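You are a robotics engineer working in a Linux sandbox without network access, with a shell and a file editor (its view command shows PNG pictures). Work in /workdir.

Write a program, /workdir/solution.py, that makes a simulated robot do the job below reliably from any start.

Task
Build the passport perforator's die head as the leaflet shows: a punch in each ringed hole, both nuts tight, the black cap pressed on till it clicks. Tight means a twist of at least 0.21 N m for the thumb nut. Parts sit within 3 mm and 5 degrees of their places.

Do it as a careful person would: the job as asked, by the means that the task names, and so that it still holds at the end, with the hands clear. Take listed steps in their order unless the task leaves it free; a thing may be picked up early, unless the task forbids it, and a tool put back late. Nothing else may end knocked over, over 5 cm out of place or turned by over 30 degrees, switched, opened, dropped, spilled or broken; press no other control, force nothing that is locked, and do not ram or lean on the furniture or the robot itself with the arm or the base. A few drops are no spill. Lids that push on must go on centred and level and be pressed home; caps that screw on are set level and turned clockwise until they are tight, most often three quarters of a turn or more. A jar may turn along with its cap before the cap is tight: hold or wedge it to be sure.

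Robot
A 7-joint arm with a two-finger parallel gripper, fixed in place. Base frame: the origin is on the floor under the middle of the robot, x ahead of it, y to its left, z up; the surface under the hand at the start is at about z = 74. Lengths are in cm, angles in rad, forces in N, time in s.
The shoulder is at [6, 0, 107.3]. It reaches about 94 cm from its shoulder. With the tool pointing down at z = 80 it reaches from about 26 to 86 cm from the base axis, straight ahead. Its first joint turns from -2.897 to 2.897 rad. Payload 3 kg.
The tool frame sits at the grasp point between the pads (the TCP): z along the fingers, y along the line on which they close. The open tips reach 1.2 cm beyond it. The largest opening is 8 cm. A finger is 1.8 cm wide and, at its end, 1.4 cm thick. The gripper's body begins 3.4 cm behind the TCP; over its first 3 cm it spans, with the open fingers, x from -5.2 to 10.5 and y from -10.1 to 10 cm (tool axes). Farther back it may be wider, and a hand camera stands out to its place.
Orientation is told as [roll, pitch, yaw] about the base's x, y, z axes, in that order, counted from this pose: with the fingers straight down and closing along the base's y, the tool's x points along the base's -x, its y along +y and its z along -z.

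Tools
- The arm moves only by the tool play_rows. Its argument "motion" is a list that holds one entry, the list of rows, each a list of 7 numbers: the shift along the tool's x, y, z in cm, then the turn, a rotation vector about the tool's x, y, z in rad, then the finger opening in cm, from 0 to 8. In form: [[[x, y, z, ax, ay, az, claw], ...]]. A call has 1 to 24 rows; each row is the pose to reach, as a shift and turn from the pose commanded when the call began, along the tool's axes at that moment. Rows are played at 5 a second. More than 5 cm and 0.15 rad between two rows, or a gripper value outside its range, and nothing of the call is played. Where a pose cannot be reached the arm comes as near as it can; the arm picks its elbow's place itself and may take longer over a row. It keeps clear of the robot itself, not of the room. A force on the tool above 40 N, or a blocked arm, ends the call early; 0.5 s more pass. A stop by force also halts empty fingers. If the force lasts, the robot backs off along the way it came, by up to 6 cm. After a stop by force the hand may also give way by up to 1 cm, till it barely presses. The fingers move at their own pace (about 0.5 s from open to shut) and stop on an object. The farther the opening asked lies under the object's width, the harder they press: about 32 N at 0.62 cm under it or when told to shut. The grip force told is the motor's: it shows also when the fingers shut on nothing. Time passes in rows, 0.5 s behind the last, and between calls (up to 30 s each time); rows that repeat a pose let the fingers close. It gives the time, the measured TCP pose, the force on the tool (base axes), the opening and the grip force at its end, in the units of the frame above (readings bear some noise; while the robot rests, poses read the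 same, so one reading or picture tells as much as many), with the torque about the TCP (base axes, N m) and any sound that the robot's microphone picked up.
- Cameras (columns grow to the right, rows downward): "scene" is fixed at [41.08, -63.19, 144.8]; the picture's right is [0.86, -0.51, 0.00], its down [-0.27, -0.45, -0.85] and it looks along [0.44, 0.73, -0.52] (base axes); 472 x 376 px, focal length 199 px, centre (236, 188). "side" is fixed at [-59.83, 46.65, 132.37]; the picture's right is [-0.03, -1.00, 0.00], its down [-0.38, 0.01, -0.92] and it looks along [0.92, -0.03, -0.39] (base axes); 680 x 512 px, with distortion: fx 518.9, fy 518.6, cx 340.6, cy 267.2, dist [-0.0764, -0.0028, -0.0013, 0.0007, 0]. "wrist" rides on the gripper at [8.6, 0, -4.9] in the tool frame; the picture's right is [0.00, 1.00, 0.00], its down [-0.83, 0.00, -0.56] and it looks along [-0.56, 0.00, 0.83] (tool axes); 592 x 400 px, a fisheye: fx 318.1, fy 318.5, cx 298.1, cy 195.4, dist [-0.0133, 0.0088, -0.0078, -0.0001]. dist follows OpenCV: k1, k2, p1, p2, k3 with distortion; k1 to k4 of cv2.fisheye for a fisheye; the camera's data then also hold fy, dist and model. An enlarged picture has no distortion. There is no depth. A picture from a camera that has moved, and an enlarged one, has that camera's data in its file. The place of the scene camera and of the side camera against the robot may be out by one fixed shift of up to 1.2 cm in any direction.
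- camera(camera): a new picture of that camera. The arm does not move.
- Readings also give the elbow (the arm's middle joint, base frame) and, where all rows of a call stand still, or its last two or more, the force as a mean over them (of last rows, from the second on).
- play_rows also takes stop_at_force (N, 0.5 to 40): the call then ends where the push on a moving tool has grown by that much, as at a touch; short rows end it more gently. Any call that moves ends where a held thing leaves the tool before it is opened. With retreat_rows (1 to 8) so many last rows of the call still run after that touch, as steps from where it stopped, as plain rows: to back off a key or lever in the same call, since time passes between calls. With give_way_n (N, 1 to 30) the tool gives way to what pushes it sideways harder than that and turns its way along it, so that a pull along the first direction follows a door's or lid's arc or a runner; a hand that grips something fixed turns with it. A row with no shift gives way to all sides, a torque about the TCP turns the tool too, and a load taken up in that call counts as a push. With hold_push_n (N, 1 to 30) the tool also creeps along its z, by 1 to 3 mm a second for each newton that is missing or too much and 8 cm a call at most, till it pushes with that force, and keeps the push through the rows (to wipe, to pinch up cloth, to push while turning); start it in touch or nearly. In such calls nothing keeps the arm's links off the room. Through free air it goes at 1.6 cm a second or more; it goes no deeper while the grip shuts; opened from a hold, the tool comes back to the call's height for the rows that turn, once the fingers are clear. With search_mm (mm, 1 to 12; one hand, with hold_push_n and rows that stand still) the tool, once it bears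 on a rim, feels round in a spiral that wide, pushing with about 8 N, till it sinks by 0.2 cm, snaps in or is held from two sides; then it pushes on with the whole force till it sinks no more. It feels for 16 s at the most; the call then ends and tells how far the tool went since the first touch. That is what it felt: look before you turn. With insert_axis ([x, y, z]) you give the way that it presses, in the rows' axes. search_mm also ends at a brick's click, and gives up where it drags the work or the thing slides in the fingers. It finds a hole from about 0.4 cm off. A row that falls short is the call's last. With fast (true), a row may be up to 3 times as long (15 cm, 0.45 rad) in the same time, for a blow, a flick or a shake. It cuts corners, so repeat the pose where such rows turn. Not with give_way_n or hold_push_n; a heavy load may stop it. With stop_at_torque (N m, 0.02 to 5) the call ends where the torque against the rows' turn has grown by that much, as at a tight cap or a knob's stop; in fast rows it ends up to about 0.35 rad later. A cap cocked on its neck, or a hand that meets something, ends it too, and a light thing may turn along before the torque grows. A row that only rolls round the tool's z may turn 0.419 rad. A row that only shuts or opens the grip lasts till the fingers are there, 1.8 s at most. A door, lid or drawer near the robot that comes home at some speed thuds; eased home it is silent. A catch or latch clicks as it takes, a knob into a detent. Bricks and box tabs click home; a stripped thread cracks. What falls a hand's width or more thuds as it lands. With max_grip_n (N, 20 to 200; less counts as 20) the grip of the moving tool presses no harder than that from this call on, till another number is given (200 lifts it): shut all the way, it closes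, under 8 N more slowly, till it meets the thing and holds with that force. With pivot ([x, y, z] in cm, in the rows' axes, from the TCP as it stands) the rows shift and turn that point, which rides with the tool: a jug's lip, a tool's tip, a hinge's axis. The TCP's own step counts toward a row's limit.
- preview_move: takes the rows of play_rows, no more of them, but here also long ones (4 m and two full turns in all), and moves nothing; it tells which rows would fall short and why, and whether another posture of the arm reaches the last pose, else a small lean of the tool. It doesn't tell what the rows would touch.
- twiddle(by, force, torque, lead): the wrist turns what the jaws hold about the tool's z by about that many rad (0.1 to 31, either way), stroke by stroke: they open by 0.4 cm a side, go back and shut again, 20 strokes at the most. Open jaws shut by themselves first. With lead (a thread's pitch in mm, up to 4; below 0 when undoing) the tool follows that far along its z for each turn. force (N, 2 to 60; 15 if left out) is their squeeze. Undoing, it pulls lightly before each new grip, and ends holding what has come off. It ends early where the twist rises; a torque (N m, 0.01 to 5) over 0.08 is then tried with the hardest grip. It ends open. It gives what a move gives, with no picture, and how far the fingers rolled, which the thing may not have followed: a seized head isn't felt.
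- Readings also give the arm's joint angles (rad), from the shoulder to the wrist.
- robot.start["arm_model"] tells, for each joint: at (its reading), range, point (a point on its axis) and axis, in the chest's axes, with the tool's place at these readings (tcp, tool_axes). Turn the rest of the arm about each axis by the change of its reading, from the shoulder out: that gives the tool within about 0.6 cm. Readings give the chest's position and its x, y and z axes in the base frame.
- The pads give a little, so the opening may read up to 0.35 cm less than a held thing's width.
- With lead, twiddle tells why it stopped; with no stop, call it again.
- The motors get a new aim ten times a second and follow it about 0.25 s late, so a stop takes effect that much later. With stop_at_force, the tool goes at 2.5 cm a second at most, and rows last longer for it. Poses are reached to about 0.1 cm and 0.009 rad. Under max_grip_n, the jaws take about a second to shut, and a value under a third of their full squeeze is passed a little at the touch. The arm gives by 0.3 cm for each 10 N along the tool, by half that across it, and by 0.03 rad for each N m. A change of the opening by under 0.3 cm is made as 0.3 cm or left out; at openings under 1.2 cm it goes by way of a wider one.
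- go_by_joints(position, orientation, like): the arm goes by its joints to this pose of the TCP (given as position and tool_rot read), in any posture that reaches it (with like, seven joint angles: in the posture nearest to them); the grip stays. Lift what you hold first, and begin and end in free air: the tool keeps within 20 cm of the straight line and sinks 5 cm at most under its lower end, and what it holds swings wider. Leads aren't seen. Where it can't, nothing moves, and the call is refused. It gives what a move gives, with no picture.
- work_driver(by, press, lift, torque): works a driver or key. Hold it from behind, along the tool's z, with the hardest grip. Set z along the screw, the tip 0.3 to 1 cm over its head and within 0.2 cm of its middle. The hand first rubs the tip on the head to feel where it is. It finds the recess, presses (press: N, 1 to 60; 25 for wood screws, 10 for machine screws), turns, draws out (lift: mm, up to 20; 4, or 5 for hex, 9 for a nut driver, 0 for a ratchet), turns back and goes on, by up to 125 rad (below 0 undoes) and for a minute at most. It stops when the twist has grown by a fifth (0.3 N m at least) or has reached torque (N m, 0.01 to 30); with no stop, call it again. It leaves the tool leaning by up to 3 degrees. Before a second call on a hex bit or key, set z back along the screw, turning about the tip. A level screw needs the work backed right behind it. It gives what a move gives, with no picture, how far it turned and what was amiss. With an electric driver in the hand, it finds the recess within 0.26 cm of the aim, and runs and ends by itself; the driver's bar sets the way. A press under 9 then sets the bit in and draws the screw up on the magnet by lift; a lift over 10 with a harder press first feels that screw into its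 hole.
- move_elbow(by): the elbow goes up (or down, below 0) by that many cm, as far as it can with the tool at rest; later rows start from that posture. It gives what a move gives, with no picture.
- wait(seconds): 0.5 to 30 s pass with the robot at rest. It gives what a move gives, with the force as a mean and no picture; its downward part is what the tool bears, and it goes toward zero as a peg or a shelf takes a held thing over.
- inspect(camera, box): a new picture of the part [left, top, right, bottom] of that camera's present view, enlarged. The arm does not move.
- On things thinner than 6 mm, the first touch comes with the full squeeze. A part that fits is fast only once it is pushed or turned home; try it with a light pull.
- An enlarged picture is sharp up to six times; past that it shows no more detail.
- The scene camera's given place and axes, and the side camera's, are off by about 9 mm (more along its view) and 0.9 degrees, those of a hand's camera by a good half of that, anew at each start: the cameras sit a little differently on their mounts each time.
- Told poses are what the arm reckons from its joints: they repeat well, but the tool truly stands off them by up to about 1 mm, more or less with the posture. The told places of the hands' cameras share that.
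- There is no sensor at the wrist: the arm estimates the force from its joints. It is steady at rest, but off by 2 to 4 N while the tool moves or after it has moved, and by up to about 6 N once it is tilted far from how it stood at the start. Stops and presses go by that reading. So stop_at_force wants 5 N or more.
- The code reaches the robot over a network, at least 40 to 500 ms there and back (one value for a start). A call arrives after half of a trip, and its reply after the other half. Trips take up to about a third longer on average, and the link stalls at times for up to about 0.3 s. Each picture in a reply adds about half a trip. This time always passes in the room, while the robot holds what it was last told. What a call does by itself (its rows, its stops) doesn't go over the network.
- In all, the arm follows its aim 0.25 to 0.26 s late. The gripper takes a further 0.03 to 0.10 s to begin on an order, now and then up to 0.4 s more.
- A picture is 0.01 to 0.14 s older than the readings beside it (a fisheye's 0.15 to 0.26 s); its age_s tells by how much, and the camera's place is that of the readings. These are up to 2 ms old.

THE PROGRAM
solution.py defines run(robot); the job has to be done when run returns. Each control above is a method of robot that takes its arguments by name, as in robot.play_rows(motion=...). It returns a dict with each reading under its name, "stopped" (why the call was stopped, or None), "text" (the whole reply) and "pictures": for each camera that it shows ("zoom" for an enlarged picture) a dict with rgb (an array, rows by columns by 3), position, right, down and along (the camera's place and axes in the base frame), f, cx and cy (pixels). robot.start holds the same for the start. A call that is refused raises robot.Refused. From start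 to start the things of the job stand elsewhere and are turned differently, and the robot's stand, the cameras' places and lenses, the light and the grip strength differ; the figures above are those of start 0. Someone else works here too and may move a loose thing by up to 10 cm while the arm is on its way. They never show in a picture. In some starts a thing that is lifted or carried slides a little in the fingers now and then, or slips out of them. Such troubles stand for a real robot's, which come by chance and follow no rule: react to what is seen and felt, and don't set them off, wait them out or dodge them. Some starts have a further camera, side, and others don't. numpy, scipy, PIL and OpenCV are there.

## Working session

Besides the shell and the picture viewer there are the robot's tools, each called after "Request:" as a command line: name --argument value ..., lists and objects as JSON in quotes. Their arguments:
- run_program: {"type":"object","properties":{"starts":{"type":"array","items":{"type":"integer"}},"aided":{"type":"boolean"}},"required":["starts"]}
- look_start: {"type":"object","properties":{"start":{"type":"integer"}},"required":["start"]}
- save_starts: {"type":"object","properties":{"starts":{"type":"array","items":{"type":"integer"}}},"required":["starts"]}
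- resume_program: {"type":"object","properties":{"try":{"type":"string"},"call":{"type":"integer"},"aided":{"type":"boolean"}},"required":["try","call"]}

Start 0 reads:
time: 0.0
position: [44.98, 29.48, 101.73]
tool_rot: [0.0, 0.0, 0.0]
ft_force: [0.0, 0.0, 0.0]
wrist_torque: [0.0, 0.0, 0.0]
finger_gap: 8.01
finger_force: 0.1
joint angles: [0.642, -0.11, 0.005, 2.344, 0.0, 0.908, 0.646]
elbow: [9.8, 2.89, 139.6]
chest position: [-0.01, 0.01, 107.3]
chest axes: [[1.0, 0.0, 0.0], [0.0, 1.0, 0.0], [0.0, 0.0, 1.0]]
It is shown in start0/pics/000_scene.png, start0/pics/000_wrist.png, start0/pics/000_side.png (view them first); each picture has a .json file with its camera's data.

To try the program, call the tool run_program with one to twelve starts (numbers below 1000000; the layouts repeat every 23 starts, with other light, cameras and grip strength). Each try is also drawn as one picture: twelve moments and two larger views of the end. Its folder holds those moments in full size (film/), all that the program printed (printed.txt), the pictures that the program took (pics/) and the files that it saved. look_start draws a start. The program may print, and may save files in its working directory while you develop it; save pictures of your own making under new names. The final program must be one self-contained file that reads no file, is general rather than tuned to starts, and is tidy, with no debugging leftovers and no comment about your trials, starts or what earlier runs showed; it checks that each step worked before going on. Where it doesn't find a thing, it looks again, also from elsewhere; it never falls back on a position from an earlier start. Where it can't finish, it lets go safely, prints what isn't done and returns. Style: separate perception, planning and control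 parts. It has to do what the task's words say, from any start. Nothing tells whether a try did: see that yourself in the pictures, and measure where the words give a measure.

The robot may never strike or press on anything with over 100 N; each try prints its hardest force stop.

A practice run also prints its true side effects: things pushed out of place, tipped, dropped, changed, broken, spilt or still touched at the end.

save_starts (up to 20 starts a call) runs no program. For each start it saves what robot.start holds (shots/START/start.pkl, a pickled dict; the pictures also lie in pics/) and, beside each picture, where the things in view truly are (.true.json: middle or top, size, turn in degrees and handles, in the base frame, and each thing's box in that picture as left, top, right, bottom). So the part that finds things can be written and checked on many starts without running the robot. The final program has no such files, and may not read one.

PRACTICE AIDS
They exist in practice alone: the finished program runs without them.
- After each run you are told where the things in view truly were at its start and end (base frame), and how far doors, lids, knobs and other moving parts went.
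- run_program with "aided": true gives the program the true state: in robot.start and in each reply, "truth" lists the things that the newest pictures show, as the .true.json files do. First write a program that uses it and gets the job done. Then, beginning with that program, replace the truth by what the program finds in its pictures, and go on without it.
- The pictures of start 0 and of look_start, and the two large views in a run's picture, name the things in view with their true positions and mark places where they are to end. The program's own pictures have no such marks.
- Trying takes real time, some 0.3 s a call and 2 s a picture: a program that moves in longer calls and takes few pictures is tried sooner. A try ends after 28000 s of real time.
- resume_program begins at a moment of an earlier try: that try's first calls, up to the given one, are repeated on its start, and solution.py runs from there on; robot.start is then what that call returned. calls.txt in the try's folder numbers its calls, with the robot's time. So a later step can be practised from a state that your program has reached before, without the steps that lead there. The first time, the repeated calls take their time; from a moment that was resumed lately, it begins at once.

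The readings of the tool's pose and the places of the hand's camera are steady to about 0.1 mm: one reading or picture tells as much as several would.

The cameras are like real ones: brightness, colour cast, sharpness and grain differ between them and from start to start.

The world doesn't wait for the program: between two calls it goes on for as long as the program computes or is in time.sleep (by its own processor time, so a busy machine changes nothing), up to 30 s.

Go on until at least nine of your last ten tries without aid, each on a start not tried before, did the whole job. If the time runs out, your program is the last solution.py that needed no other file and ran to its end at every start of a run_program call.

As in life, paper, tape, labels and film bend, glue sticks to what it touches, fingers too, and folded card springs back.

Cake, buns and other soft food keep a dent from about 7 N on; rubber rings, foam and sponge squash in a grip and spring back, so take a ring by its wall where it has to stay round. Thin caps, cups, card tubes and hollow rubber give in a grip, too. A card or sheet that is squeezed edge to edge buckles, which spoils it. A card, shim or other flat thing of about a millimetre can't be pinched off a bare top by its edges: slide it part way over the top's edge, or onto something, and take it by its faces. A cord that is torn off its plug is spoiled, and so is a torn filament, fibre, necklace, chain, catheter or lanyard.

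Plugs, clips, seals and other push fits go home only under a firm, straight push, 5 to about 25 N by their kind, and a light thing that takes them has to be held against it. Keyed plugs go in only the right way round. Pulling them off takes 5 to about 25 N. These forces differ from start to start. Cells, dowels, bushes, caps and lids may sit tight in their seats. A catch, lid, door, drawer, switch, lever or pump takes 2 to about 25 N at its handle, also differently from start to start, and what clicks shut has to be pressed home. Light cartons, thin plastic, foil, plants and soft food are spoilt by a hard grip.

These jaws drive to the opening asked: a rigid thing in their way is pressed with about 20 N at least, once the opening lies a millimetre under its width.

```bash
cd /workdir; ls -laR . | head -50; cat start0/pics/*.json; nproc; free -g; python3 -c "import numpy, scipy, cv2, PIL; print(numpy.__version__, scipy.__version__, cv2.__version__, PIL.__version__)"; python3 --version; pip list 2>/dev/null
```

```text
.:
total 16
drwxr-xr-x  4 agent agent 4096 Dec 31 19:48 .
drwxr-xr-x 22 root  root  4096 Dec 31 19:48 ..
drwxr-xr-x  2 agent agent 4096 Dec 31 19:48 pics
drwxr-xr-x  3 agent agent 4096 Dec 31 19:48 start0

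./pics:
total 8
drwxr-xr-x 2 agent agent 4096 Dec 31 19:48 .
drwxr-xr-x 4 agent agent 4096 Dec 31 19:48 ..

./start0:
total 12
drwxr-xr-x 3 agent agent 4096 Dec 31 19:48 .
drwxr-xr-x 4 agent agent 4096 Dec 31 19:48 ..
drwxr-xr-x 2 agent agent 4096 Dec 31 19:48 pics

./start0/pics:
total 1136
drwxr-xr-x 2 agent agent   4096 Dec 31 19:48 .
drwxr-xr-x 3 agent agent   4096 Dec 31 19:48 ..
-rw-r--r-- 1 agent agent    192 Jan  1  1970 000_scene.json
-rw-r--r-- 1 agent agent 299843 Jan  1  1970 000_scene.png
-rw-r--r-- 1 agent agent    277 Jan  1  1970 000_side.json
-rw-r--r-- 1 agent agent 522465 Jan  1  1970 000_side.png
-rw-r--r-- 1 agent agent    272 Jan  1  1970 000_wrist.json
-rw-r--r-- 1 agent agent 313209 Jan  1  1970 000_wrist.png
{"position": [41.08, -63.19, 144.8], "right": [0.8578, -0.514, 0.0], "down": [-0.269, -0.4489, -0.8521], "along": [0.438, 0.731, -0.5233], "f": 198.9, "cx": 236.0, "cy": 188.0, "age_s": 0.056}{"position": [-59.83, 46.65, 132.37], "right": [-0.0307, -0.9995, 0.0], "down": [-0.3849, 0.0118, -0.9229], "along": [0.9225, -0.0283, -0.385], "f": 518.9, "cx": 340.6, "cy": 267.2, "fy": 518.6, "dist": [-0.0764, -0.0028, -0.0013, 0.0007, 0], "model": "radial", "age_s": 0.044}{"position": [36.36, 29.46, 106.53], "right": [-0.0016, 1.0, -0.0001], "down": [0.8268, 0.0014, 0.5625], "along": [0.5625, 0.0008, -0.8268], "f": 318.1, "cx": 298.1, "cy": 195.4, "fy": 318.5, "dist": [-0.0133, 0.0088, -0.0078, -0.0001], "model": "fisheye", "age_s": 0.231}2
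               total        used        free      shared  buff/cache   available
Mem:               3           0           3           0           0           3
Swap:              0           0           0
2.3.5 1.16.1 4.12.0 12.3.0
Python 3.13.15
```

View /workdir/start0/pics/000_scene.png

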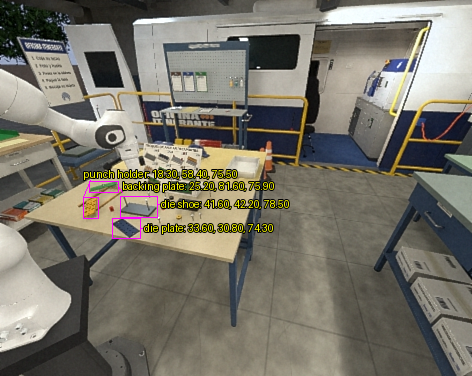

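View /workdir/start0/pics/000_wrist.png

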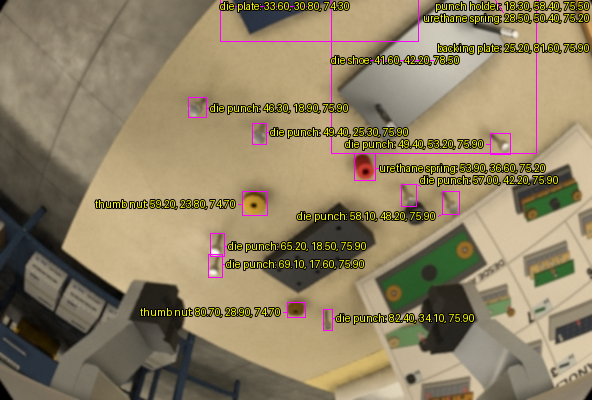

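View /workdir/start0/pics/000_side.png

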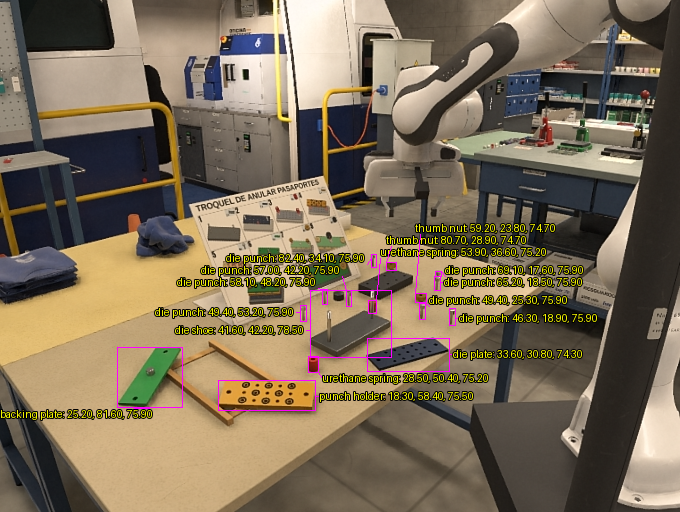

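Request:
save_starts --starts '[0,1,2,3,4,5,6,7,8,9,10,11,12,13,14,15,16,17,18,19]'

```text
shots/0: start.pkl, pics/000_scene.true.json, pics/000_wrist.true.json, pics/000_side.true.json
shots/1: start.pkl, pics/000_scene.true.json, pics/000_wrist.true.json, pics/000_side.true.json
shots/2: start.pkl, pics/000_scene.true.json, pics/000_wrist.true.json, pics/000_side.true.json
shots/3: start.pkl, pics/000_scene.true.json, pics/000_wrist.true.json, pics/000_side.true.json
shots/4: start.pkl, pics/000_scene.true.json, pics/000_wrist.true.json, pics/000_side.true.json
shots/5: start.pkl, pics/000_scene.true.json, pics/000_wrist.true.json, pics/000_side.true.json
shots/6: start.pkl, pics/000_scene.true.json, pics/000_wrist.true.json, pics/000_side.true.json
shots/7: start.pkl, pics/000_scene.true.json, pics/000_wrist.true.json, pics/000_side.true.json
shots/8: start.pkl, pics/000_scene.true.json, pics/000_wrist.true.json, pics/000_side.true.json
shots/9: start.pkl, pics/000_scene.true.json, pics/000_wrist.true.json, pics/000_side.true.json
shots/10: start.pkl, pics/000_scene.true.json, pics/000_wrist.true.json, pics/000_side.true.json
shots/11: start.pkl, pics/000_scene.true.json, pics/000_wrist.true.json, pics/000_side.true.json
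shots/12: start.pkl, pics/000_scene.true.json, pics/000_wrist.true.json, pics/000_side.true.json
shots/13: start.pkl, pics/000_scene.true.json, pics/000_wrist.true.json, pics/000_side.true.json
shots/14: start.pkl, pics/000_scene.true.json, pics/000_wrist.true.json, pics/000_side.true.json
shots/15: start.pkl, pics/000_scene.true.json, pics/000_wrist.true.json, pics/000_side.true.json
shots/16: start.pkl, pics/000_scene.true.json, pics/000_wrist.true.json, pics/000_side.true.json
shots/17: start.pkl, pics/000_scene.true.json, pics/000_wrist.true.json, pics/000_side.true.json
shots/18: start.pkl, pics/000_scene.true.json, pics/000_wrist.true.json, pics/000_side.true.json
shots/19: start.pkl, pics/000_scene.true.json, pics/000_wrist.true.json, pics/000_side.true.json
```

Request:
look_start --start 1

```text
time: 0.0
position: [25.17, 38.98, 104.32]
tool_rot: [0.0, -0.002, 0.002]
ft_force: [0.0, 0.0, 0.0]
wrist_torque: [0.0, 0.0, 0.0]
finger_gap: 8.0
finger_force: 0.1
joint angles: [1.11, -0.309, 0.003, 2.48, 0.0, 0.969, 1.114]
elbow: [5.21, -1.49, 139.91]
chest position: [0.02, -0.01, 107.29]
chest axes: [[1.0, 0.0002, 0.0], [-0.0002, 1.0, 0.0], [0.0, 0.0, 1.0]]
pictures: runs/002_start1/pics/000_scene.png, runs/002_start1/pics/000_wrist.png, runs/002_start1/pics/000_side.png
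```

Request:
save_starts --starts '[20,21,22,23,24,25,26,27,28,29]'

```text
shots/20: start.pkl, pics/000_scene.true.json, pics/000_wrist.true.json, pics/000_side.true.json
shots/21: start.pkl, pics/000_scene.true.json, pics/000_wrist.true.json, pics/000_side.true.json
shots/22: start.pkl, pics/000_scene.true.json, pics/000_wrist.true.json, pics/000_side.true.json
shots/23: start.pkl, pics/000_scene.true.json, pics/000_wrist.true.json, pics/000_side.true.json
shots/24: start.pkl, pics/000_scene.true.json, pics/000_wrist.true.json, pics/000_side.true.json
shots/25: start.pkl, pics/000_scene.true.json, pics/000_wrist.true.json, pics/000_side.true.json
shots/26: start.pkl, pics/000_scene.true.json, pics/000_wrist.true.json, pics/000_side.true.json
shots/27: start.pkl, pics/000_scene.true.json, pics/000_wrist.true.json, pics/000_side.true.json
shots/28: start.pkl, pics/000_scene.true.json, pics/000_wrist.true.json, pics/000_side.true.json
shots/29: start.pkl, pics/000_scene.true.json, pics/000_wrist.true.json, pics/000_side.true.json
```

```bash
cd /workdir; ls -R shots/0 runs; cat shots/0/pics/000_side.true.json; python3 -c "
import pickle
d=pickle.load(open('shots/0/start.pkl','rb'))
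for k,v in d.items():
    if k=='pictures':
        for kk,vv in v.items(): print(kk,{a:(b if a!='rgb' else b.shape) for a,b in vv.items()})
    else: print(k,repr(v))
"
```

```text
runs:
002_start1

runs/002_start1:
pics

runs/002_start1/pics:
000_scene.json
000_scene.png
000_side.json
000_side.png
000_wrist.json
000_wrist.png

shots/0:
pics
start.pkl

shots/0/pics:
000_scene.json
000_scene.png
000_scene.true.json
000_side.json
000_side.png
000_side.true.json
000_wrist.json
000_wrist.png
000_wrist.true.json
{"time_s": 0.0, "things": [{"name": "die shoe", "centre": [41.6, 42.2, 78.5], "size": [18.0, 8.0, 9.0], "yaw": 136.0, "tilt": 0, "foot_top_z": [74.0, 83.0], "box": [310, 290, 391, 357]}, {"name": "die plate", "centre": [33.6, 30.8, 74.3], "size": [16.6, 5.6, 0.6], "yaw": -66.0, "tilt": 0, "foot_top_z": [74.0, 74.6], "box": [367, 338, 449, 371]}, {"name": "punch holder", "centre": [18.3, 58.4, 75.5], "size": [16.6, 5.6, 1.0], "yaw": 86.0, "tilt": 12, "foot_top_z": [74.4, 76.6], "box": [218, 380, 315, 410]}, {"name": "backing plate", "centre": [25.2, 81.6, 75.9], "size": [16.6, 5.6, 1.7], "yaw": -8.0, "tilt": 7, "foot_top_z": [74.0, 77.8], "box": [117, 347, 182, 407]}, {"name": "die punch", "centre": [65.2, 18.5, 75.9], "size": [1.3, 1.3, 3.8], "yaw": 161.0, "tilt": 0, "foot_top_z": [74.0, 77.8], "box": [434, 276, 440, 290]}, {"name": "die punch", "centre": [49.4, 53.2, 75.9], "size": [1.3, 1.3, 3.8], "yaw": -46.0, "tilt": 0, "foot_top_z": [74.0, 77.8], "box": [300, 305, 306, 321]}, {"name": "die punch", "centre": [58.1, 48.2, 75.9], "size": [1.3, 1.3, 3.8], "yaw": 131.0, "tilt": 0, "foot_top_z": [74.0, 77.8], "box": [322, 289, 327, 304]}, {"name": "die punch", "centre": [69.1, 17.6, 75.9], "size": [1.3, 1.3, 3.8], "yaw": 11.0, "tilt": 0, "foot_top_z": [74.0, 77.8], "box":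 [435, 271, 441, 276]}, {"name": "die punch", "centre": [49.4, 25.3, 75.9], "size": [1.3, 1.3, 3.8], "yaw": 96.0, "tilt": 0, "foot_top_z": [74.0, 77.8], "box": [419, 303, 425, 319]}, {"name": "die punch", "centre": [46.3, 18.9, 75.9], "size": [1.3, 1.3, 3.8], "yaw": 146.0, "tilt": 0, "foot_top_z": [74.0, 77.8], "box": [449, 308, 455, 325]}, {"name": "die punch", "centre": [82.4, 34.1, 75.9], "size": [1.3, 1.3, 3.8], "yaw": 5.0, "tilt": 0, "foot_top_z": [74.0, 77.8], "box": [371, 254, 376, 267]}, {"name": "die punch", "centre": [57.0, 42.2, 75.9], "size": [1.3, 1.3, 3.8], "yaw": -122.0, "tilt": 0, "foot_top_z": [74.0, 77.8], "box": [346, 290, 351, 306]}, {"name": "urethane spring", "centre": [28.5, 50.4, 75.2], "size": [2.0, 2.0, 2.5], "yaw": -178.0, "tilt": 0, "foot_top_z": [74.0, 76.5], "box": [308, 356, 318, 372]}, {"name": "urethane spring", "centre": [53.9, 36.6, 75.2], "size": [2.0, 2.0, 2.5], "yaw": 28.0, "tilt": 0, "foot_top_z": [74.0, 76.5], "box": [368, 300, 376, 313]}, {"name": "thumb nut", "centre": [80.7, 28.9, 74.7], "size": [2.8, 2.8, 1.5], "yaw": -3.0, "tilt": 0, "foot_top_z": [74.0, 75.5], "box": [386, 262, 396, 270]}, {"name": "thumb nut", "centre": [59.2, 23.8, 74.7], "size": [2.8, 2.8, 1.5], "yaw": 130.0, "tilt": 0, "foot_top_z": [74.0, 75.5], "box": [415, 293, 426, 302]}]}stopped None
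text 'time: 0.0\nposition: [44.98, 29.48, 101.73]\ntool_rot: [0.0, 0.0, 0.0]\nft_force: [0.0, 0.0, 0.0]\nwrist_torque: [0.0, 0.0, 0.0]\nfinger_gap: 8.01\nfinger_force: 0.1\njoint angles: [0.642, -0.11, 0.005, 2.344, 0.0, 0.908, 0.646]\nelbow: [9.8, 2.89, 139.6]\nchest position: [-0.01, 0.01, 107.3]\nchest axes: [[1.0, 0.0, 0.0], [0.0, 1.0, 0.0], [0.0, 0.0, 1.0]]'
time 0.0
position [44.98, 29.48, 101.73]
tool_rot [0.0, 0.0, 0.0]
ft_force [0.0, 0.0, 0.0]
wrist_torque [0.0, 0.0, 0.0]
finger_gap 8.01
finger_force 0.1
joint angles [0.642, -0.11, 0.005, 2.344, 0.0, 0.908, 0.646]
elbow [9.8, 2.89, 139.6]
chest position [-0.01, 0.01, 107.3]
chest axes [[1.0, 0.0, 0.0], [0.0, 1.0, 0.0], [0.0, 0.0, 1.0]]
scene {'position': array([ 41.08, -63.19, 144.8 ]), 'right': array([ 0.8578, -0.514 ,  0.    ]), 'down': array([-0.269 , -0.4489, -0.8521]), 'along': array([ 0.438 ,  0.731 , -0.5233]), 'f': 198.9, 'cx': 236.0, 'cy': 188.0, 'age_s': 0.056, 'rgb': (376, 472, 3)}
wrist {'position': array([ 36.36,  29.46, 106.53]), 'right': array([-1.6e-03,  1.0e+00, -1.0e-04]), 'down': array([0.8268, 0.0014, 0.5625]), 'along': array([ 5.625e-01,  8.000e-04, -8.268e-01]), 'f': 318.1, 'cx': 298.1, 'cy': 195.4, 'fy': 318.5, 'dist': array([-0.0133,  0.0088, -0.0078, -0.0001]), 'model': 'fisheye', 'age_s': 0.231, 'rgb': (400, 592, 3)}
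side {'position': array([-59.83,  46.65, 132.37]), 'right': array([-0.0307, -0.9995,  0.    ]), 'down': array([-0.3849,  0.0118, -0.9229]), 'along': array([ 0.9225, -0.0283, -0.385 ]), 'f': 518.9, 'cx': 340.6, 'cy': 267.2, 'fy': 518.6, 'dist': array([-0.0764, -0.0028, -0.0013,  0.0007,  0.    ]), 'model': 'radial', 'age_s': 0.044, 'rgb': (512, 680, 3)}
arm_model {'at': [0.6428, -0.10926, 0.00471, 2.34433, 0.0007, 0.9067, 0.64647], 'range': [[-2.86234, 2.86234], [-1.72788, 1.72788], [-2.86234, 2.86234], [0.10472, 3.03687], [-2.86234, 2.86234], [-0.57596, 3.12414], [-3.64774, 2.07694]], 'point': [[6.0, 0.0, 0.0], [6.0, 0.0, 0.0], [3.24, -2.07, 31.41], [9.78, 2.88, 32.31], [37.96, 24.18, 15.13], [37.96, 24.18, 15.13], [44.98, 29.48, 4.43]], 'axis': [[0.0, 0.0, 1.0], [-0.5995, 0.8004, 0.0], [-0.0873, -0.0654, 0.994], [-0.6032, 0.7976, -0.0005], [0.6281, 0.4747, -0.6166], [-0.6028, 0.7979, 0.0001], [-0.0003, -0.0001, -1.0]], 'slides': [False, False, False, False, False, False, False], 'tcp': [44.97, 29.48, -5.57], 'tool_axes': [[-1.0, -0.0005, 0.0003], [-0.0005, 1.0, -0.0001], [-0.0003, -0.0001, -1.0]]}
```

```bash
cd /workdir; mkdir -p tmp; cat > tmp/lay.py <<'E'
import json,pickle,glob,numpy as np
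for s in range(30):
    d=pickle.load(open(f'shots/{s}/start.pkl','rb'))
    th={}
    for c in ['scene','wrist','side']:
        try: j=json.load(open(f'shots/{s}/pics/000_{c}.true.json'))
        except: continue
        for t in j['things']: th[(t['name'],tuple(t['centre']))]=t
    print('==',s,d['position'],d['tool_rot'],list(d['pictures']), np.round(d['pictures']['scene']['position']))
    for k,t in sorted(th.items()):
        if t['name'] in('die shoe','die plate','punch holder','backing plate'): print('   ',t['name'],t['centre'],t['size'],t['yaw'],t['tilt'],t['foot_top_z'])
    for n in set(k[0] for k in th)-{'die shoe','die plate','punch holder','backing plate'}:
        print('   ',n,[tuple(k[1][:2])+((t['tilt'],) if t['tilt'] else ()) for k,t in th.items() if k[0]==n],[t['size'] for k,t in th.items() if k[0]==n][0])
E
python3 tmp/lay.py
python3 -c "
from PIL import Image
im=Image.open('shots/0/pics/000_side.png').crop((100,160,480,430)); im.resize((im.width*4,im.height*4),Image.LANCZOS).save('tmp/a.png')
im=Image.open('shots/0/pics/000_wrist.png'); im.resize((im.width*2,im.height*2),Image.LANCZOS).save('tmp/b.png')"
```

```text
== 0 [44.98, 29.48, 101.73] [0.0, 0.0, 0.0] ['scene', 'wrist', 'side'] [ 41. -63. 145.]
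    backing plate [25.2, 81.6, 75.9] [16.6, 5.6, 1.7] -8.0 7 [74.0, 77.8]
    die plate [33.6, 30.8, 74.3] [16.6, 5.6, 0.6] -66.0 0 [74.0, 74.6]
    die shoe [41.6, 42.2, 78.5] [18.0, 8.0, 9.0] 136.0 0 [74.0, 83.0]
    punch holder [18.3, 58.4, 75.5] [16.6, 5.6, 1.0] 86.0 12 [74.4, 76.6]
    die punch [(65.2, 18.5), (49.4, 53.2), (58.1, 48.2), (69.1, 17.6), (49.4, 25.3), (46.3, 18.9), (82.4, 34.1), (57.0, 42.2)] [1.3, 1.3, 3.8]
    urethane spring [(28.5, 50.4), (53.9, 36.6)] [2.0, 2.0, 2.5]
    thumb nut [(80.7, 28.9), (59.2, 23.8)] [2.8, 2.8, 1.5]
== 1 [25.17, 38.98, 104.32] [0.0, -0.002, 0.002] ['scene', 'wrist', 'side'] [ 40. -48. 145.]
    backing plate [3.2, 70.7, 76.2] [16.6, 5.6, 1.7] 136.0 0 [75.4, 77.1]
    die plate [7.5, 53.9, 75.1] [16.6, 5.6, 0.6] 43.0 17 [74.0, 76.2]
    die shoe [24.6, 44.4, 78.5] [18.0, 8.0, 9.0] -178.0 0 [74.0, 83.0]
    punch holder [12.6, 71.2, 75.9] [16.6, 5.6, 1.0] -45.0 0 [75.4, 76.4]
    die punch [(64.2, 34.8), (60.1, 31.1), (70.5, 42.0), (74.3, 50.4), (33.7, 24.0), (41.2, 36.5), (46.5, 36.1), (33.4, 64.6)] [1.3, 1.3, 3.8]
    urethane spring [(42.5, 14.6), (34.6, 56.4)] [2.0, 2.0, 2.5]
    thumb nut [(48.1, 26.1), (62.5, 24.0)] [2.8, 2.8, 1.5]
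== 2 [45.6, 26.86, 107.76] [0.0, 0.0, 0.0] ['scene', 'wrist', 'side'] [ 22.  64. 144.]
    backing plate [33.7, 64.6, 76.2] [16.6, 5.6, 1.7] -37.0 0 [75.4, 77.1]
    die plate [20.8, 47.3, 75.1] [16.6, 5.6, 0.6] 93.0 6 [74.0, 76.2]
    die shoe [49.7, 37.4, 78.5] [18.0, 8.0, 9.0] -148.0 0 [74.0, 83.0]
    punch holder [28.5, 57.5, 75.9] [16.6, 5.6, 1.0] -37.0 0 [75.4, 76.4]
    die punch [(75.8, 7.2), (49.2, 53.8), (41.3, 43.8), (40.1, 21.2), (78.4, 10.0), (68.9, 33.6), (52.8, 26.2), (61.4, 21.6)] [1.3, 1.3, 3.8]
    urethane spring [(58.2, 18.6), (52.2, 14.0)] [2.0, 2.0, 2.5]
    thumb nut [(58.5, 32.7), (65.4, 14.9)] [2.8, 2.8, 1.5]
== 3 [9.0, 43.47, 101.04] [0.0, 0.0, 0.0] ['scene', 'wrist', 'side'] [ 40.  64. 144.]
    backing plate [27.4, 77.7, 76.2] [16.6, 5.6, 1.7] -10.0 0 [75.4, 77.1]
    die plate [20.0, 58.4, 75.6] [16.6, 5.6, 0.6] -32.0 17 [74.0, 77.2]
    die shoe [39.7, 35.7, 78.5] [18.0, 8.0, 9.0] -116.0 0 [74.0, 83.0]
    punch holder [34.4, 48.5, 74.5] [16.6, 5.6, 1.0] 56.0 0 [74.0, 75.0]
    die punch [(59.4, 45.1), (73.0, 21.9), (80.8, 40.7), (68.8, 18.0), (51.3, 32.6), (67.8, 39.9), (58.1, 21.6), (49.9, 28.0)] [1.3, 1.3, 3.8]
    urethane spring [(44.5, 56.9), (60.7, 13.2)] [2.0, 2.0, 2.5]
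    thumb nut [(50.4, 22.1), (54.6, 43.8)] [2.8, 2.8, 1.5]
== 4 [17.35, 44.51, 98.32] [0.0, 0.0, 0.0] ['scene', 'wrist', 'side'] [ 40.  50. 144.]
    backing plate [34.8, 66.5, 76.2] [16.6, 5.6, 1.7] -49.0 0 [75.4, 77.1]
    die plate [37.4, 31.6, 74.3] [16.6, 5.6, 0.6] -94.0 0 [74.0, 74.6]
    die shoe [46.4, 43.6, 78.5] [18.0, 8.0, 9.0] 132.0 0 [74.0, 83.0]
    punch holder [25.0, 58.4, 75.9] [16.6, 5.6, 1.0] -69.0 0 [75.4, 76.4]
    die punch [(28.9, 39.8), (82.9, 18.5), (81.6, 25.4), (71.0, 20.3), (55.5, 28.5), (62.4, 46.0), (74.0, 23.7)] [1.3, 1.3, 3.8]
    urethane spring [(52.8, 52.1), (54.3, 48.1)] [2.0, 2.0, 2.5]
    strike cap [(49.4, 16.6)] [2.8, 2.8, 1.9]
    thumb nut [(56.1, 22.3), (53.0, 11.0)] [2.8, 2.8, 1.5]
== 5 [18.91, 38.74, 103.83] [0.0, 0.0, 0.0] ['scene', 'wrist', 'side'] [ 39.  64. 144.]
    backing plate [53.5, 55.2, 75.8] [16.6, 5.6, 1.7] -44.0 7 [74.0, 77.6]
    die plate [27.0, 37.7, 74.3] [16.6, 5.6, 0.6] -54.0 0 [74.0, 74.6]
    die shoe [57.0, 34.5, 78.5] [18.0, 8.0, 9.0] -39.0 0 [74.0, 83.0]
    punch holder [43.3, 75.6, 74.5] [16.6, 5.6, 1.0] 25.0 0 [74.0, 75.0]
    die punch [(65.3, 25.3), (43.7, 36.0), (69.1, 34.2), (73.8, -1.9), (53.3, 15.5), (58.9, 19.0), (65.1, 39.8), (49.8, 24.3)] [1.3, 1.3, 3.8]
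    urethane spring [(55.3, 9.4), (83.5, 27.1)] [2.0, 2.0, 2.5]
    thumb nut [(65.3, 15.4), (75.9, 9.3)] [2.8, 2.8, 1.5]
== 6 [36.36, 9.37, 107.75] [-0.004, 0.0, 0.0] ['scene', 'wrist', 'side'] [  6.  64. 128.]
    backing plate [35.8, 79.5, 75.6] [16.6, 5.6, 1.7] 57.0 12 [74.0, 77.3]
    die plate [10.7, 62.9, 75.0] [16.6, 5.6, 0.6] 101.0 15 [74.0, 76.1]
    die shoe [38.9, 50.0, 78.5] [18.0, 8.0, 9.0] 94.0 0 [74.0, 83.0]
    punch holder [21.7, 69.8, 75.9] [16.6, 5.6, 1.0] -42.0 0 [75.4, 76.4]
    die punch [(59.2, 45.9), (58.4, 7.0), (47.2, 35.6), (54.8, 15.3), (71.5, 16.1), (55.1, 27.3), (55.9, 43.8), (55.1, 51.8)] [1.3, 1.3, 3.8]
    urethane spring [(38.1, 33.3), (78.7, 40.6)] [2.0, 2.0, 2.5]
    thumb nut [(61.0, 24.6), (62.4, 14.3)] [2.8, 2.8, 1.5]
== 7 [46.55, -13.51, 98.75] [0.0, 0.002, 0.002] ['scene', 'wrist', 'side'] [ 23.  64. 128.]
    backing plate [40.5, 54.5, 76.2] [16.6, 5.6, 1.7] -72.0 6 [74.4, 77.9]
    die plate [24.4, 46.7, 75.6] [16.6, 5.6, 0.6] 107.0 9 [74.0, 77.2]
    die shoe [47.9, 28.8, 78.5] [18.0, 8.0, 9.0] 65.0 0 [74.0, 83.0]
    punch holder [31.8, 56.8, 75.9] [16.6, 5.6, 1.0] -72.0 0 [75.4, 76.4]
    die punch [(81.8, 16.0), (53.0, 46.5), (75.6, -2.0), (57.8, 51.0), (50.4, 18.0), (60.2, 34.4), (90.9, 18.7), (64.4, 35.3)] [1.3, 1.3, 3.8]
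    urethane spring [(64.0, 3.8), (57.4, 21.2)] [2.0, 2.0, 2.5]
    thumb nut [(56.8, 10.7), (83.0, 0.8)] [2.8, 2.8, 1.5]
== 8 [35.33, 43.44, 106.68] [0.0, 0.0, 0.0] ['scene', 'wrist', 'side'] [  6.  50. 128.]
    backing plate [31.6, 71.3, 76.1] [16.6, 5.6, 1.7] -42.0 8 [74.0, 78.1]
    die plate [19.6, 45.2, 75.2] [16.6, 5.6, 0.6] 87.0 19 [74.0, 76.4]
    die shoe [43.3, 38.9, 78.5] [18.0, 8.0, 9.0] 132.0 0 [74.0, 83.0]
    punch holder [28.6, 59.3, 75.9] [16.6, 5.6, 1.0] -56.0 0 [75.4, 76.4]
    die punch [(88.8, 26.2), (57.4, 36.2), (58.8, 26.2), (57.0, 41.2), (68.8, 3.5), (45.9, 26.1), (45.1, 16.9), (59.8, 29.7)] [1.3, 1.3, 3.8]
    urethane spring [(50.7, 49.6), (55.6, 8.9)] [2.0, 2.0, 2.5]
    thumb nut [(33.6, 33.7), (51.6, 25.6)] [2.8, 2.8, 1.5]
== 9 [47.02, 12.39, 99.5] [0.0, 0.0, -0.002] ['scene', 'wrist', 'side'] [  6.  64. 144.]
    backing plate [19.9, 63.3, 74.8] [16.6, 5.6, 1.7] 135.0 0 [74.0, 75.7]
    die plate [29.7, 81.7, 75.3] [16.6, 5.6, 0.6] 126.0 7 [74.0, 76.7]
    die shoe [52.6, 59.0, 78.5] [18.0, 8.0, 9.0] -45.0 0 [74.0, 83.0]
    punch holder [41.4, 54.1, 74.5] [16.6, 5.6, 1.0] 129.0 0 [74.0, 75.0]
    die punch [(34.4, 45.3), (44.9, 33.4), (62.9, 49.8), (48.1, 35.5), (60.0, 18.7), (77.7, 24.8), (56.2, 24.8), (52.7, 31.6)] [1.3, 1.3, 3.8]
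    urethane spring [(73.8, 49.0), (56.6, 35.7)] [2.0, 2.0, 2.5]
    thumb nut [(60.8, 42.6), (82.5, 26.0)] [2.8, 2.8, 1.5]
== 10 [46.68, -7.01, 107.67] [-0.002, 0.003, 0.005] ['scene', 'wrist', 'side'] [ 22.  49. 144.]
    backing plate [42.9, 71.5, 75.1] [16.6, 5.6, 1.7] 80.0 2 [74.0, 76.2]
    die plate [18.9, 50.1, 74.5] [16.6, 5.6, 0.6] 150.0 3 [74.0, 75.0]
    die shoe [47.9, 22.1, 78.5] [18.0, 8.0, 9.0] -144.0 0 [74.0, 83.0]
    punch holder [40.3, 39.6, 74.5] [16.6, 5.6, 1.0] 165.0 0 [74.0, 75.0]
    die punch [(67.5, 9.6), (62.8, 21.2), (57.1, 14.2), (57.7, 31.5), (82.2, 33.8), (73.7, 4.2), (61.2, 34.4), (77.4, 13.1)] [1.3, 1.3, 3.8]
    urethane spring [(73.5, -3.1), (49.1, 46.6)] [2.0, 2.0, 2.5]
    thumb nut [(66.2, 17.4), (63.4, 11.9)] [2.8, 2.8, 1.5]
== 11 [38.85, 16.07, 102.51] [0.0, 0.0, -0.002] ['scene', 'wrist', 'side'] [ 23.  64. 128.]
    backing plate [32.0, 72.3, 75.9] [16.6, 5.6, 1.7] -104.0 6 [74.3, 77.5]
    die plate [20.2, 66.2, 75.7] [16.6, 5.6, 0.6] -52.0 0 [75.4, 76.0]
    die shoe [41.9, 54.9, 78.5] [18.0, 8.0, 9.0] -29.0 0 [74.0, 83.0]
    punch holder [32.7, 47.2, 74.5] [16.6, 5.6, 1.0] 131.0 0 [74.0, 75.0]
    die punch [(58.7, 59.5), (49.6, 64.6), (57.6, 39.1), (68.1, 16.5), (54.9, 50.4), (49.2, 35.4), (52.6, 24.7), (55.0, 33.2)] [1.3, 1.3, 3.8]
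    urethane spring [(71.6, 23.9), (77.8, 21.8)] [2.0, 2.0, 2.5]
    thumb nut [(53.8, 44.9), (46.9, 28.4)] [2.8, 2.8, 1.5]
== 12 [41.89, 24.52, 101.47] [-0.002, -0.002, 0.007] ['scene', 'wrist', 'side'] [  6.  64. 128.]
    backing plate [15.3, 84.2, 75.6] [16.6, 5.6, 1.7] -156.0 16 [74.0, 77.2]
    die plate [1.6, 59.6, 75.3] [16.6, 5.6, 0.6] -177.0 9 [74.0, 76.7]
    die shoe [39.7, 45.7, 78.5] [18.0, 8.0, 9.0] -61.0 0 [74.0, 83.0]
    punch holder [10.1, 69.4, 75.9] [16.6, 5.6, 1.0] -55.0 0 [75.4, 76.4]
    die punch [(25.7, 26.5), (70.4, 37.0), (74.4, 29.5), (18.3, 34.9), (30.0, 37.7), (37.2, 31.1), (22.3, 24.9), (29.4, 28.3)] [1.3, 1.3, 3.8]
    urethane spring [(31.9, 22.7), (42.8, 30.6)] [2.0, 2.0, 2.5]
    thumb nut [(62.1, 33.8), (47.0, 14.7)] [2.8, 2.8, 1.5]
== 13 [3.55, 53.84, 108.07] [0.0, 0.002, 0.0] ['scene', 'wrist', 'side'] [ 22.  64. 144.]
    backing plate [11.9, 82.9, 76.2] [16.6, 5.6, 1.7] 125.0 0 [75.3, 77.1]
    die plate [-0.6, 60.8, 75.3] [16.6, 5.6, 0.6] 27.0 16 [74.0, 76.7]
    die shoe [33.4, 52.5, 78.5] [18.0, 8.0, 9.0] 140.0 0 [74.0, 83.0]
    punch holder [13.7, 45.5, 74.5] [16.6, 5.6, 1.0] 38.0 0 [74.0, 75.0]
    die punch [(17.4, 40.4), (24.6, 46.0), (21.5, 35.0), (66.2, 26.8), (39.5, 41.2), (58.4, 20.6), (45.9, 17.1), (41.0, 11.3)] [1.3, 1.3, 3.8]
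    urethane spring [(36.3, 38.4), (62.8, 39.7)] [2.0, 2.0, 2.5]
    thumb nut [(56.6, 16.3), (53.4, 10.9)] [2.8, 2.8, 1.5]
== 14 [53.11, 1.63, 104.77] [0.002, 0.0, 0.0] ['scene', 'wrist', 'side'] [  7. -49. 145.]
    backing plate [84.0, 37.4, 75.1] [16.6, 5.6, 1.7] 30.0 1 [74.0, 76.1]
    die plate [59.8, 30.8, 75.4] [16.6, 5.6, 0.6] -123.0 7 [74.0, 76.8]
    die shoe [66.0, 9.8, 78.5] [18.0, 8.0, 9.0] -88.0 0 [74.0, 83.0]
    punch holder [51.4, 7.2, 74.5] [16.6, 5.6, 1.0] -5.0 0 [74.0, 75.0]
    die punch [(79.4, -22.8), (85.6, -20.3), (60.6, -45.7), (50.7, -23.3), (77.9, -42.8), (54.8, -13.1), (58.6, -13.4), (72.8, -39.2)] [1.3, 1.3, 3.8]
    urethane spring [(58.2, -8.0), (49.6, -0.4)] [2.0, 2.0, 2.5]
    thumb nut [(50.3, -9.9), (76.0, 1.2)] [2.8, 2.8, 1.5]
== 15 [42.2, -6.95, 101.26] [0.0, -0.002, -0.002] ['scene', 'wrist', 'side'] [ 40.  64. 144.]
    backing plate [35.9, 67.6, 76.1] [16.6, 5.6, 1.7] -167.0 12 [74.0, 78.3]
    die plate [19.9, 42.0, 74.3] [16.6, 5.6, 0.6] 111.0 0 [74.0, 74.6]
    die shoe [47.4, 35.0, 78.5] [18.0, 8.0, 9.0] -54.0 0 [74.0, 83.0]
    punch holder [39.1, 24.8, 74.5] [16.6, 5.6, 1.0] 144.0 0 [74.0, 75.0]
    die punch [(72.0, 5.7), (64.7, 1.8), (57.6, 22.5), (68.0, 9.6), (52.2, 17.8), (56.1, 38.1), (64.4, 23.1), (80.8, 3.5)] [1.3, 1.3, 3.8]
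    urethane spring [(57.5, 15.2), (51.6, 8.5)] [2.0, 2.0, 2.5]
    thumb nut [(80.9, -11.3), (45.0, 13.4)] [2.8, 2.8, 1.5]
== 16 [38.56, 29.45, 108.45] [0.0, 0.0, 0.0] ['scene', 'wrist', 'side'] [  7.  65. 128.]
    backing plate [28.6, 77.1, 76.0] [16.6, 5.6, 1.7] 10.0 9 [74.0, 77.9]
    die plate [16.6, 47.0, 74.3] [16.6, 5.6, 0.6] 128.0 0 [74.0, 74.6]
    die shoe [38.3, 42.4, 78.5] [18.0, 8.0, 9.0] -32.0 0 [74.0, 83.0]
    punch holder [32.6, 25.8, 74.5] [16.6, 5.6, 1.0] 123.0 0 [74.0, 75.0]
    die punch [(29.0, 55.1), (74.8, 37.2), (55.9, 38.1), (52.9, 9.3), (48.3, 32.1), (75.7, 15.3), (56.9, 13.0), (61.1, 15.1)] [1.3, 1.3, 3.8]
    urethane spring [(26.9, 38.1), (40.2, 17.5)] [2.0, 2.0, 2.5]
    thumb nut [(49.9, 24.7), (50.1, 17.9)] [2.8, 2.8, 1.5]
== 17 [46.2, 7.46, 107.32] [0.002, 0.0, -0.002] ['scene', 'wrist', 'side'] [ 22.  64. 144.]
    backing plate [1.8, 76.5, 75.9] [16.6, 5.6, 1.7] -39.0 7 [74.0, 77.8]
    die plate [10.0, 56.7, 75.1] [16.6, 5.6, 0.6] 22.0 9 [74.0, 76.2]
    die shoe [34.9, 51.7, 78.5] [18.0, 8.0, 9.0] -46.0 0 [74.0, 83.0]
    punch holder [20.0, 44.8, 74.5] [16.6, 5.6, 1.0] 57.0 0 [74.0, 75.0]
    die punch [(61.7, 28.2), (40.2, 56.5), (59.0, 46.0), (21.4, 69.1), (55.0, 24.3), (73.8, 35.8), (50.5, 26.0), (40.6, 39.7)] [1.3, 1.3, 3.8]
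    urethane spring [(43.0, 20.0), (44.1, 29.8)] [2.0, 2.0, 2.5]
    thumb nut [(31.6, 31.5), (28.9, 40.7)] [2.8, 2.8, 1.5]
== 18 [47.07, 12.94, 102.92] [0.0, 0.0, 0.0] ['scene', 'wrist', 'side'] [ 23.  50. 128.]
    backing plate [44.2, 75.5, 75.1] [16.6, 5.6, 1.7] 77.0 2 [74.0, 76.1]
    die plate [20.3, 50.7, 74.6] [16.6, 5.6, 0.6] 80.0 2 [74.0, 75.1]
    die shoe [58.8, 45.3, 78.5] [18.0, 8.0, 9.0] 131.0 0 [74.0, 83.0]
    punch holder [31.3, 62.9, 75.9] [16.6, 5.6, 1.0] -56.0 0 [75.4, 76.4]
    die punch [(55.1, 29.6), (82.0, 2.0), (82.2, 14.5), (48.8, 33.9), (66.8, 23.4), (87.0, 19.3), (52.7, 34.9), (62.5, 17.4)] [1.3, 1.3, 3.8]
    urethane spring [(42.7, 46.9), (48.6, 28.4)] [2.0, 2.0, 2.5]
    thumb nut [(50.9, 16.2), (74.3, 8.9)] [2.8, 2.8, 1.5]
== 19 [50.26, 5.43, 100.73] [0.0, 0.0, 0.0] ['scene', 'wrist', 'side'] [  6.  64. 144.]
    backing plate [29.6, 80.6, 75.9] [16.6, 5.6, 1.7] 138.0 7 [74.0, 77.8]
    die plate [28.0, 46.2, 74.3] [16.6, 5.6, 0.6] 35.0 0 [74.0, 74.6]
    die shoe [44.7, 42.5, 78.5] [18.0, 8.0, 9.0] -144.0 0 [74.0, 83.0]
    punch holder [30.8, 67.7, 75.9] [16.6, 5.6, 1.0] -41.0 0 [75.4, 76.4]
    die punch [(33.4, 28.4), (56.1, 12.4), (82.9, 11.1), (76.0, 33.5), (76.0, 17.8), (62.9, 35.2), (46.8, 28.7), (56.7, 36.6)] [1.3, 1.3, 3.8]
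    urethane spring [(50.7, 56.7), (50.6, 31.2)] [2.0, 2.0, 2.5]
    thumb nut [(66.8, 11.7), (59.0, 29.5)] [2.8, 2.8, 1.5]
== 20 [47.14, -11.54, 98.25] [0.0, -0.002, 0.0] ['scene', 'wrist', 'side'] [  6.  63. 128.]
    backing plate [44.7, 31.1, 74.8] [16.6, 5.6, 1.7] 140.0 0 [74.0, 75.7]
    die plate [23.9, 37.4, 74.3] [16.6, 5.6, 0.6] -33.0 0 [74.0, 74.6]
    die shoe [47.9, 44.0, 78.5] [18.0, 8.0, 9.0] 143.0 0 [74.0, 83.0]
    punch holder [33.2, 57.1, 75.9] [16.6, 5.6, 1.0] -11.0 0 [75.4, 76.4]
    die punch [(35.6, 20.4), (80.7, 16.7), (48.4, 18.3), (60.6, 6.9), (62.4, 12.6), (65.4, 33.8), (64.4, 8.3), (73.3, 9.7)] [1.3, 1.3, 3.8]
    urethane spring [(39.3, 22.4), (53.6, 6.2)] [2.0, 2.0, 2.5]
    thumb nut [(53.5, 22.6), (92.4, 14.4)] [2.8, 2.8, 1.5]
== 21 [45.85, -3.87, 103.19] [0.0, 0.002, 0.002] ['scene', 'wrist', 'side'] [ 22. -63. 129.]
    backing plate [29.7, 71.5, 74.8] [16.6, 5.6, 1.7] -14.0 0 [74.0, 75.7]
    die plate [14.5, 43.7, 75.1] [16.6, 5.6, 0.6] 143.0 16 [74.0, 76.1]
    die shoe [41.7, 43.7, 78.5] [18.0, 8.0, 9.0] 141.0 0 [74.0, 83.0]
    punch holder [24.1, 55.1, 75.9] [16.6, 5.6, 1.0] -37.0 0 [75.4, 76.4]
    die punch [(39.6, 25.7), (79.3, 24.0), (46.1, 23.4), (59.1, 36.6), (51.3, 13.2), (59.7, 15.6), (83.2, 14.1), (51.1, 28.4)] [1.3, 1.3, 3.8]
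    urethane spring [(30.6, 26.7), (36.8, 19.2)] [2.0, 2.0, 2.5]
    thumb nut [(72.1, 30.6), (84.7, 21.5)] [2.8, 2.8, 1.5]
== 22 [28.37, 47.91, 107.11] [0.003, 0.003, -0.002] ['scene', 'wrist', 'side'] [ 40. -63. 145.]
    backing plate [43.5, 62.2, 75.8] [16.6, 5.6, 1.7] -155.0 13 [74.0, 77.5]
    die plate [39.5, 28.9, 75.0] [16.6, 5.6, 0.6] -113.0 15 [74.0, 76.1]
    die shoe [56.9, 36.0, 78.5] [18.0, 8.0, 9.0] -46.0 0 [74.0, 83.0]
    punch holder [32.9, 52.5, 75.9] [16.6, 5.6, 1.0] -62.0 0 [75.4, 76.4]
    die punch [(83.7, 24.8), (46.9, 48.7), (74.7, 3.2), (43.0, 19.9), (51.7, 12.9), (62.6, 40.7), (69.2, 4.1)] [1.3, 1.3, 3.8]
    urethane spring [(49.8, 17.0), (70.0, 30.8)] [2.0, 2.0, 2.5]
    strike cap [(70.7, -1.3)] [2.8, 2.8, 1.9]
    thumb nut [(45.6, 34.4, 19), (60.4, 10.6)] [2.8, 2.8, 1.5]
== 23 [38.32, 40.79, 106.74] [0.0, 0.0, 0.0] ['scene', 'wrist', 'side'] [ 40. -63. 145.]
    backing plate [25.2, 81.6, 75.9] [16.6, 5.6, 1.7] -8.0 7 [74.0, 77.8]
    die plate [33.6, 30.8, 74.3] [16.6, 5.6, 0.6] -66.0 0 [74.0, 74.6]
    die shoe [41.6, 42.2, 78.5] [18.0, 8.0, 9.0] 136.0 0 [74.0, 83.0]
    punch holder [18.3, 58.4, 75.5] [16.6, 5.6, 1.0] 86.0 12 [74.4, 76.6]
    die punch [(65.2, 18.5), (49.4, 53.2), (58.1, 48.2), (69.1, 17.6), (49.4, 25.3), (46.3, 18.9), (82.4, 34.1), (57.0, 42.2)] [1.3, 1.3, 3.8]
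    urethane spring [(28.5, 50.4), (53.9, 36.6)] [2.0, 2.0, 2.5]
    thumb nut [(80.7, 28.9), (59.2, 23.8)] [2.8, 2.8, 1.5]
== 24 [19.64, 34.86, 100.22] [0.002, 0.0, 0.0] ['scene', 'wrist', 'side'] [ 40.  50. 144.]
    backing plate [3.2, 70.7, 76.2] [16.6, 5.6, 1.7] 136.0 0 [75.4, 77.1]
    die plate [7.5, 53.9, 75.1] [16.6, 5.6, 0.6] 43.0 17 [74.0, 76.2]
    die shoe [24.6, 44.4, 78.5] [18.0, 8.0, 9.0] -178.0 0 [74.0, 83.0]
    punch holder [12.6, 71.2, 75.9] [16.6, 5.6, 1.0] -45.0 0 [75.4, 76.4]
    die punch [(64.2, 34.8), (60.1, 31.1), (70.5, 42.0), (74.3, 50.4), (33.7, 24.0), (41.2, 36.5), (46.5, 36.1), (33.4, 64.6)] [1.3, 1.3, 3.8]
    urethane spring [(42.5, 14.6), (34.6, 56.4)] [2.0, 2.0, 2.5]
    thumb nut [(48.1, 26.1), (62.5, 24.0)] [2.8, 2.8, 1.5]
== 25 [41.03, 31.4, 104.42] [0.0, 0.0, 0.0] ['scene', 'wrist', 'side'] [ 39. -48. 145.]
    backing plate [33.7, 64.6, 76.2] [16.6, 5.6, 1.7] -37.0 0 [75.4, 77.1]
    die plate [20.8, 47.3, 75.1] [16.6, 5.6, 0.6] 93.0 6 [74.0, 76.2]
    die shoe [49.7, 37.4, 78.5] [18.0, 8.0, 9.0] -148.0 0 [74.0, 83.0]
    punch holder [28.5, 57.5, 75.9] [16.6, 5.6, 1.0] -37.0 0 [75.4, 76.4]
    die punch [(75.8, 7.2), (49.2, 53.8), (41.3, 43.8), (40.1, 21.2), (78.4, 10.0), (68.9, 33.6), (52.8, 26.2), (61.4, 21.6)] [1.3, 1.3, 3.8]
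    urethane spring [(58.2, 18.6), (52.2, 14.0)] [2.0, 2.0, 2.5]
    thumb nut [(58.5, 32.7), (65.4, 14.9)] [2.8, 2.8, 1.5]
== 26 [41.67, 24.81, 105.65] [0.0, -0.001, 0.0] ['scene', 'wrist', 'side'] [ 23. -48. 144.]
    backing plate [27.4, 77.7, 76.2] [16.6, 5.6, 1.7] -10.0 0 [75.4, 77.1]
    die plate [20.0, 58.4, 75.6] [16.6, 5.6, 0.6] -32.0 17 [74.0, 77.2]
    die shoe [39.7, 35.7, 78.5] [18.0, 8.0, 9.0] -116.0 0 [74.0, 83.0]
    punch holder [34.4, 48.5, 74.5] [16.6, 5.6, 1.0] 56.0 0 [74.0, 75.0]
    die punch [(59.4, 45.1), (73.0, 21.9), (80.8, 40.7), (68.7, 18.0), (51.3, 32.6), (67.8, 39.9), (58.1, 21.6), (49.9, 28.0)] [1.3, 1.3, 3.8]
    urethane spring [(44.4, 56.9), (60.7, 13.2)] [2.0, 2.0, 2.5]
    thumb nut [(50.4, 22.1), (54.6, 43.8)] [2.8, 2.8, 1.5]
== 27 [32.76, 37.29, 107.6] [0.0, 0.0, 0.0] ['scene', 'wrist', 'side'] [  7.  65. 128.]
    backing plate [34.7, 66.5, 76.2] [16.6, 5.6, 1.7] -49.0 0 [75.4, 77.1]
    die plate [37.4, 31.6, 74.3] [16.6, 5.6, 0.6] -94.0 0 [74.0, 74.6]
    die shoe [46.4, 43.6, 78.5] [18.0, 8.0, 9.0] 132.0 0 [74.0, 83.0]
    punch holder [25.0, 58.4, 75.9] [16.6, 5.6, 1.0] -69.0 0 [75.4, 76.4]
    die punch [(28.9, 39.8), (82.9, 18.6), (81.6, 25.4), (47.2, 63.5), (71.0, 20.4), (55.5, 28.5), (62.4, 46.0), (74.0, 23.7)] [1.3, 1.3, 3.8]
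    urethane spring [(52.8, 52.2), (54.3, 48.1)] [2.0, 2.0, 2.5]
    thumb nut [(56.1, 22.3), (53.0, 11.0)] [2.8, 2.8, 1.5]
== 28 [40.93, 1.8, 104.86] [0.0, 0.0, 0.002] ['scene', 'wrist', 'side'] [  7.  50. 144.]
    backing plate [53.5, 55.2, 75.8] [16.6, 5.6, 1.7] -44.0 7 [74.0, 77.6]
    die plate [27.0, 37.7, 74.3] [16.6, 5.6, 0.6] -54.0 0 [74.0, 74.6]
    die shoe [57.0, 34.5, 78.5] [18.0, 8.0, 9.0] -39.0 0 [74.0, 83.0]
    punch holder [43.3, 75.6, 74.5] [16.6, 5.6, 1.0] 25.0 0 [74.0, 75.0]
    die punch [(65.3, 25.3), (43.7, 36.0), (69.1, 34.2), (73.8, -1.9), (53.3, 15.5), (58.9, 19.0), (65.1, 39.8), (49.8, 24.3)] [1.3, 1.3, 3.8]
    urethane spring [(55.3, 9.4), (83.5, 27.1)] [2.0, 2.0, 2.5]
    thumb nut [(65.3, 15.4), (75.9, 9.3)] [2.8, 2.8, 1.5]
== 29 [28.6, 47.8, 98.68] [-0.002, 0.0, 0.0] ['scene', 'wrist', 'side'] [ 23. -48. 145.]
    backing plate [35.8, 79.5, 75.6] [16.6, 5.6, 1.7] 57.0 12 [74.0, 77.3]
    die plate [10.7, 62.9, 75.0] [16.6, 5.6, 0.6] 101.0 15 [74.0, 76.1]
    die shoe [38.9, 50.0, 78.5] [18.0, 8.0, 9.0] 94.0 0 [74.0, 83.0]
    punch holder [21.7, 69.8, 75.9] [16.6, 5.6, 1.0] -42.0 0 [75.4, 76.4]
    die punch [(59.2, 45.9), (58.4, 7.0), (47.2, 35.6), (54.8, 15.3), (55.1, 27.3), (55.9, 43.8), (55.1, 51.8)] [1.3, 1.3, 3.8]
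    urethane spring [(38.1, 33.3), (78.7, 40.6)] [2.0, 2.0, 2.5]
    strike cap [(51.0, 18.6)] [2.8, 2.8, 1.9]
    thumb nut [(61.0, 24.6), (62.4, 14.3)] [2.8, 2.8, 1.5]
```

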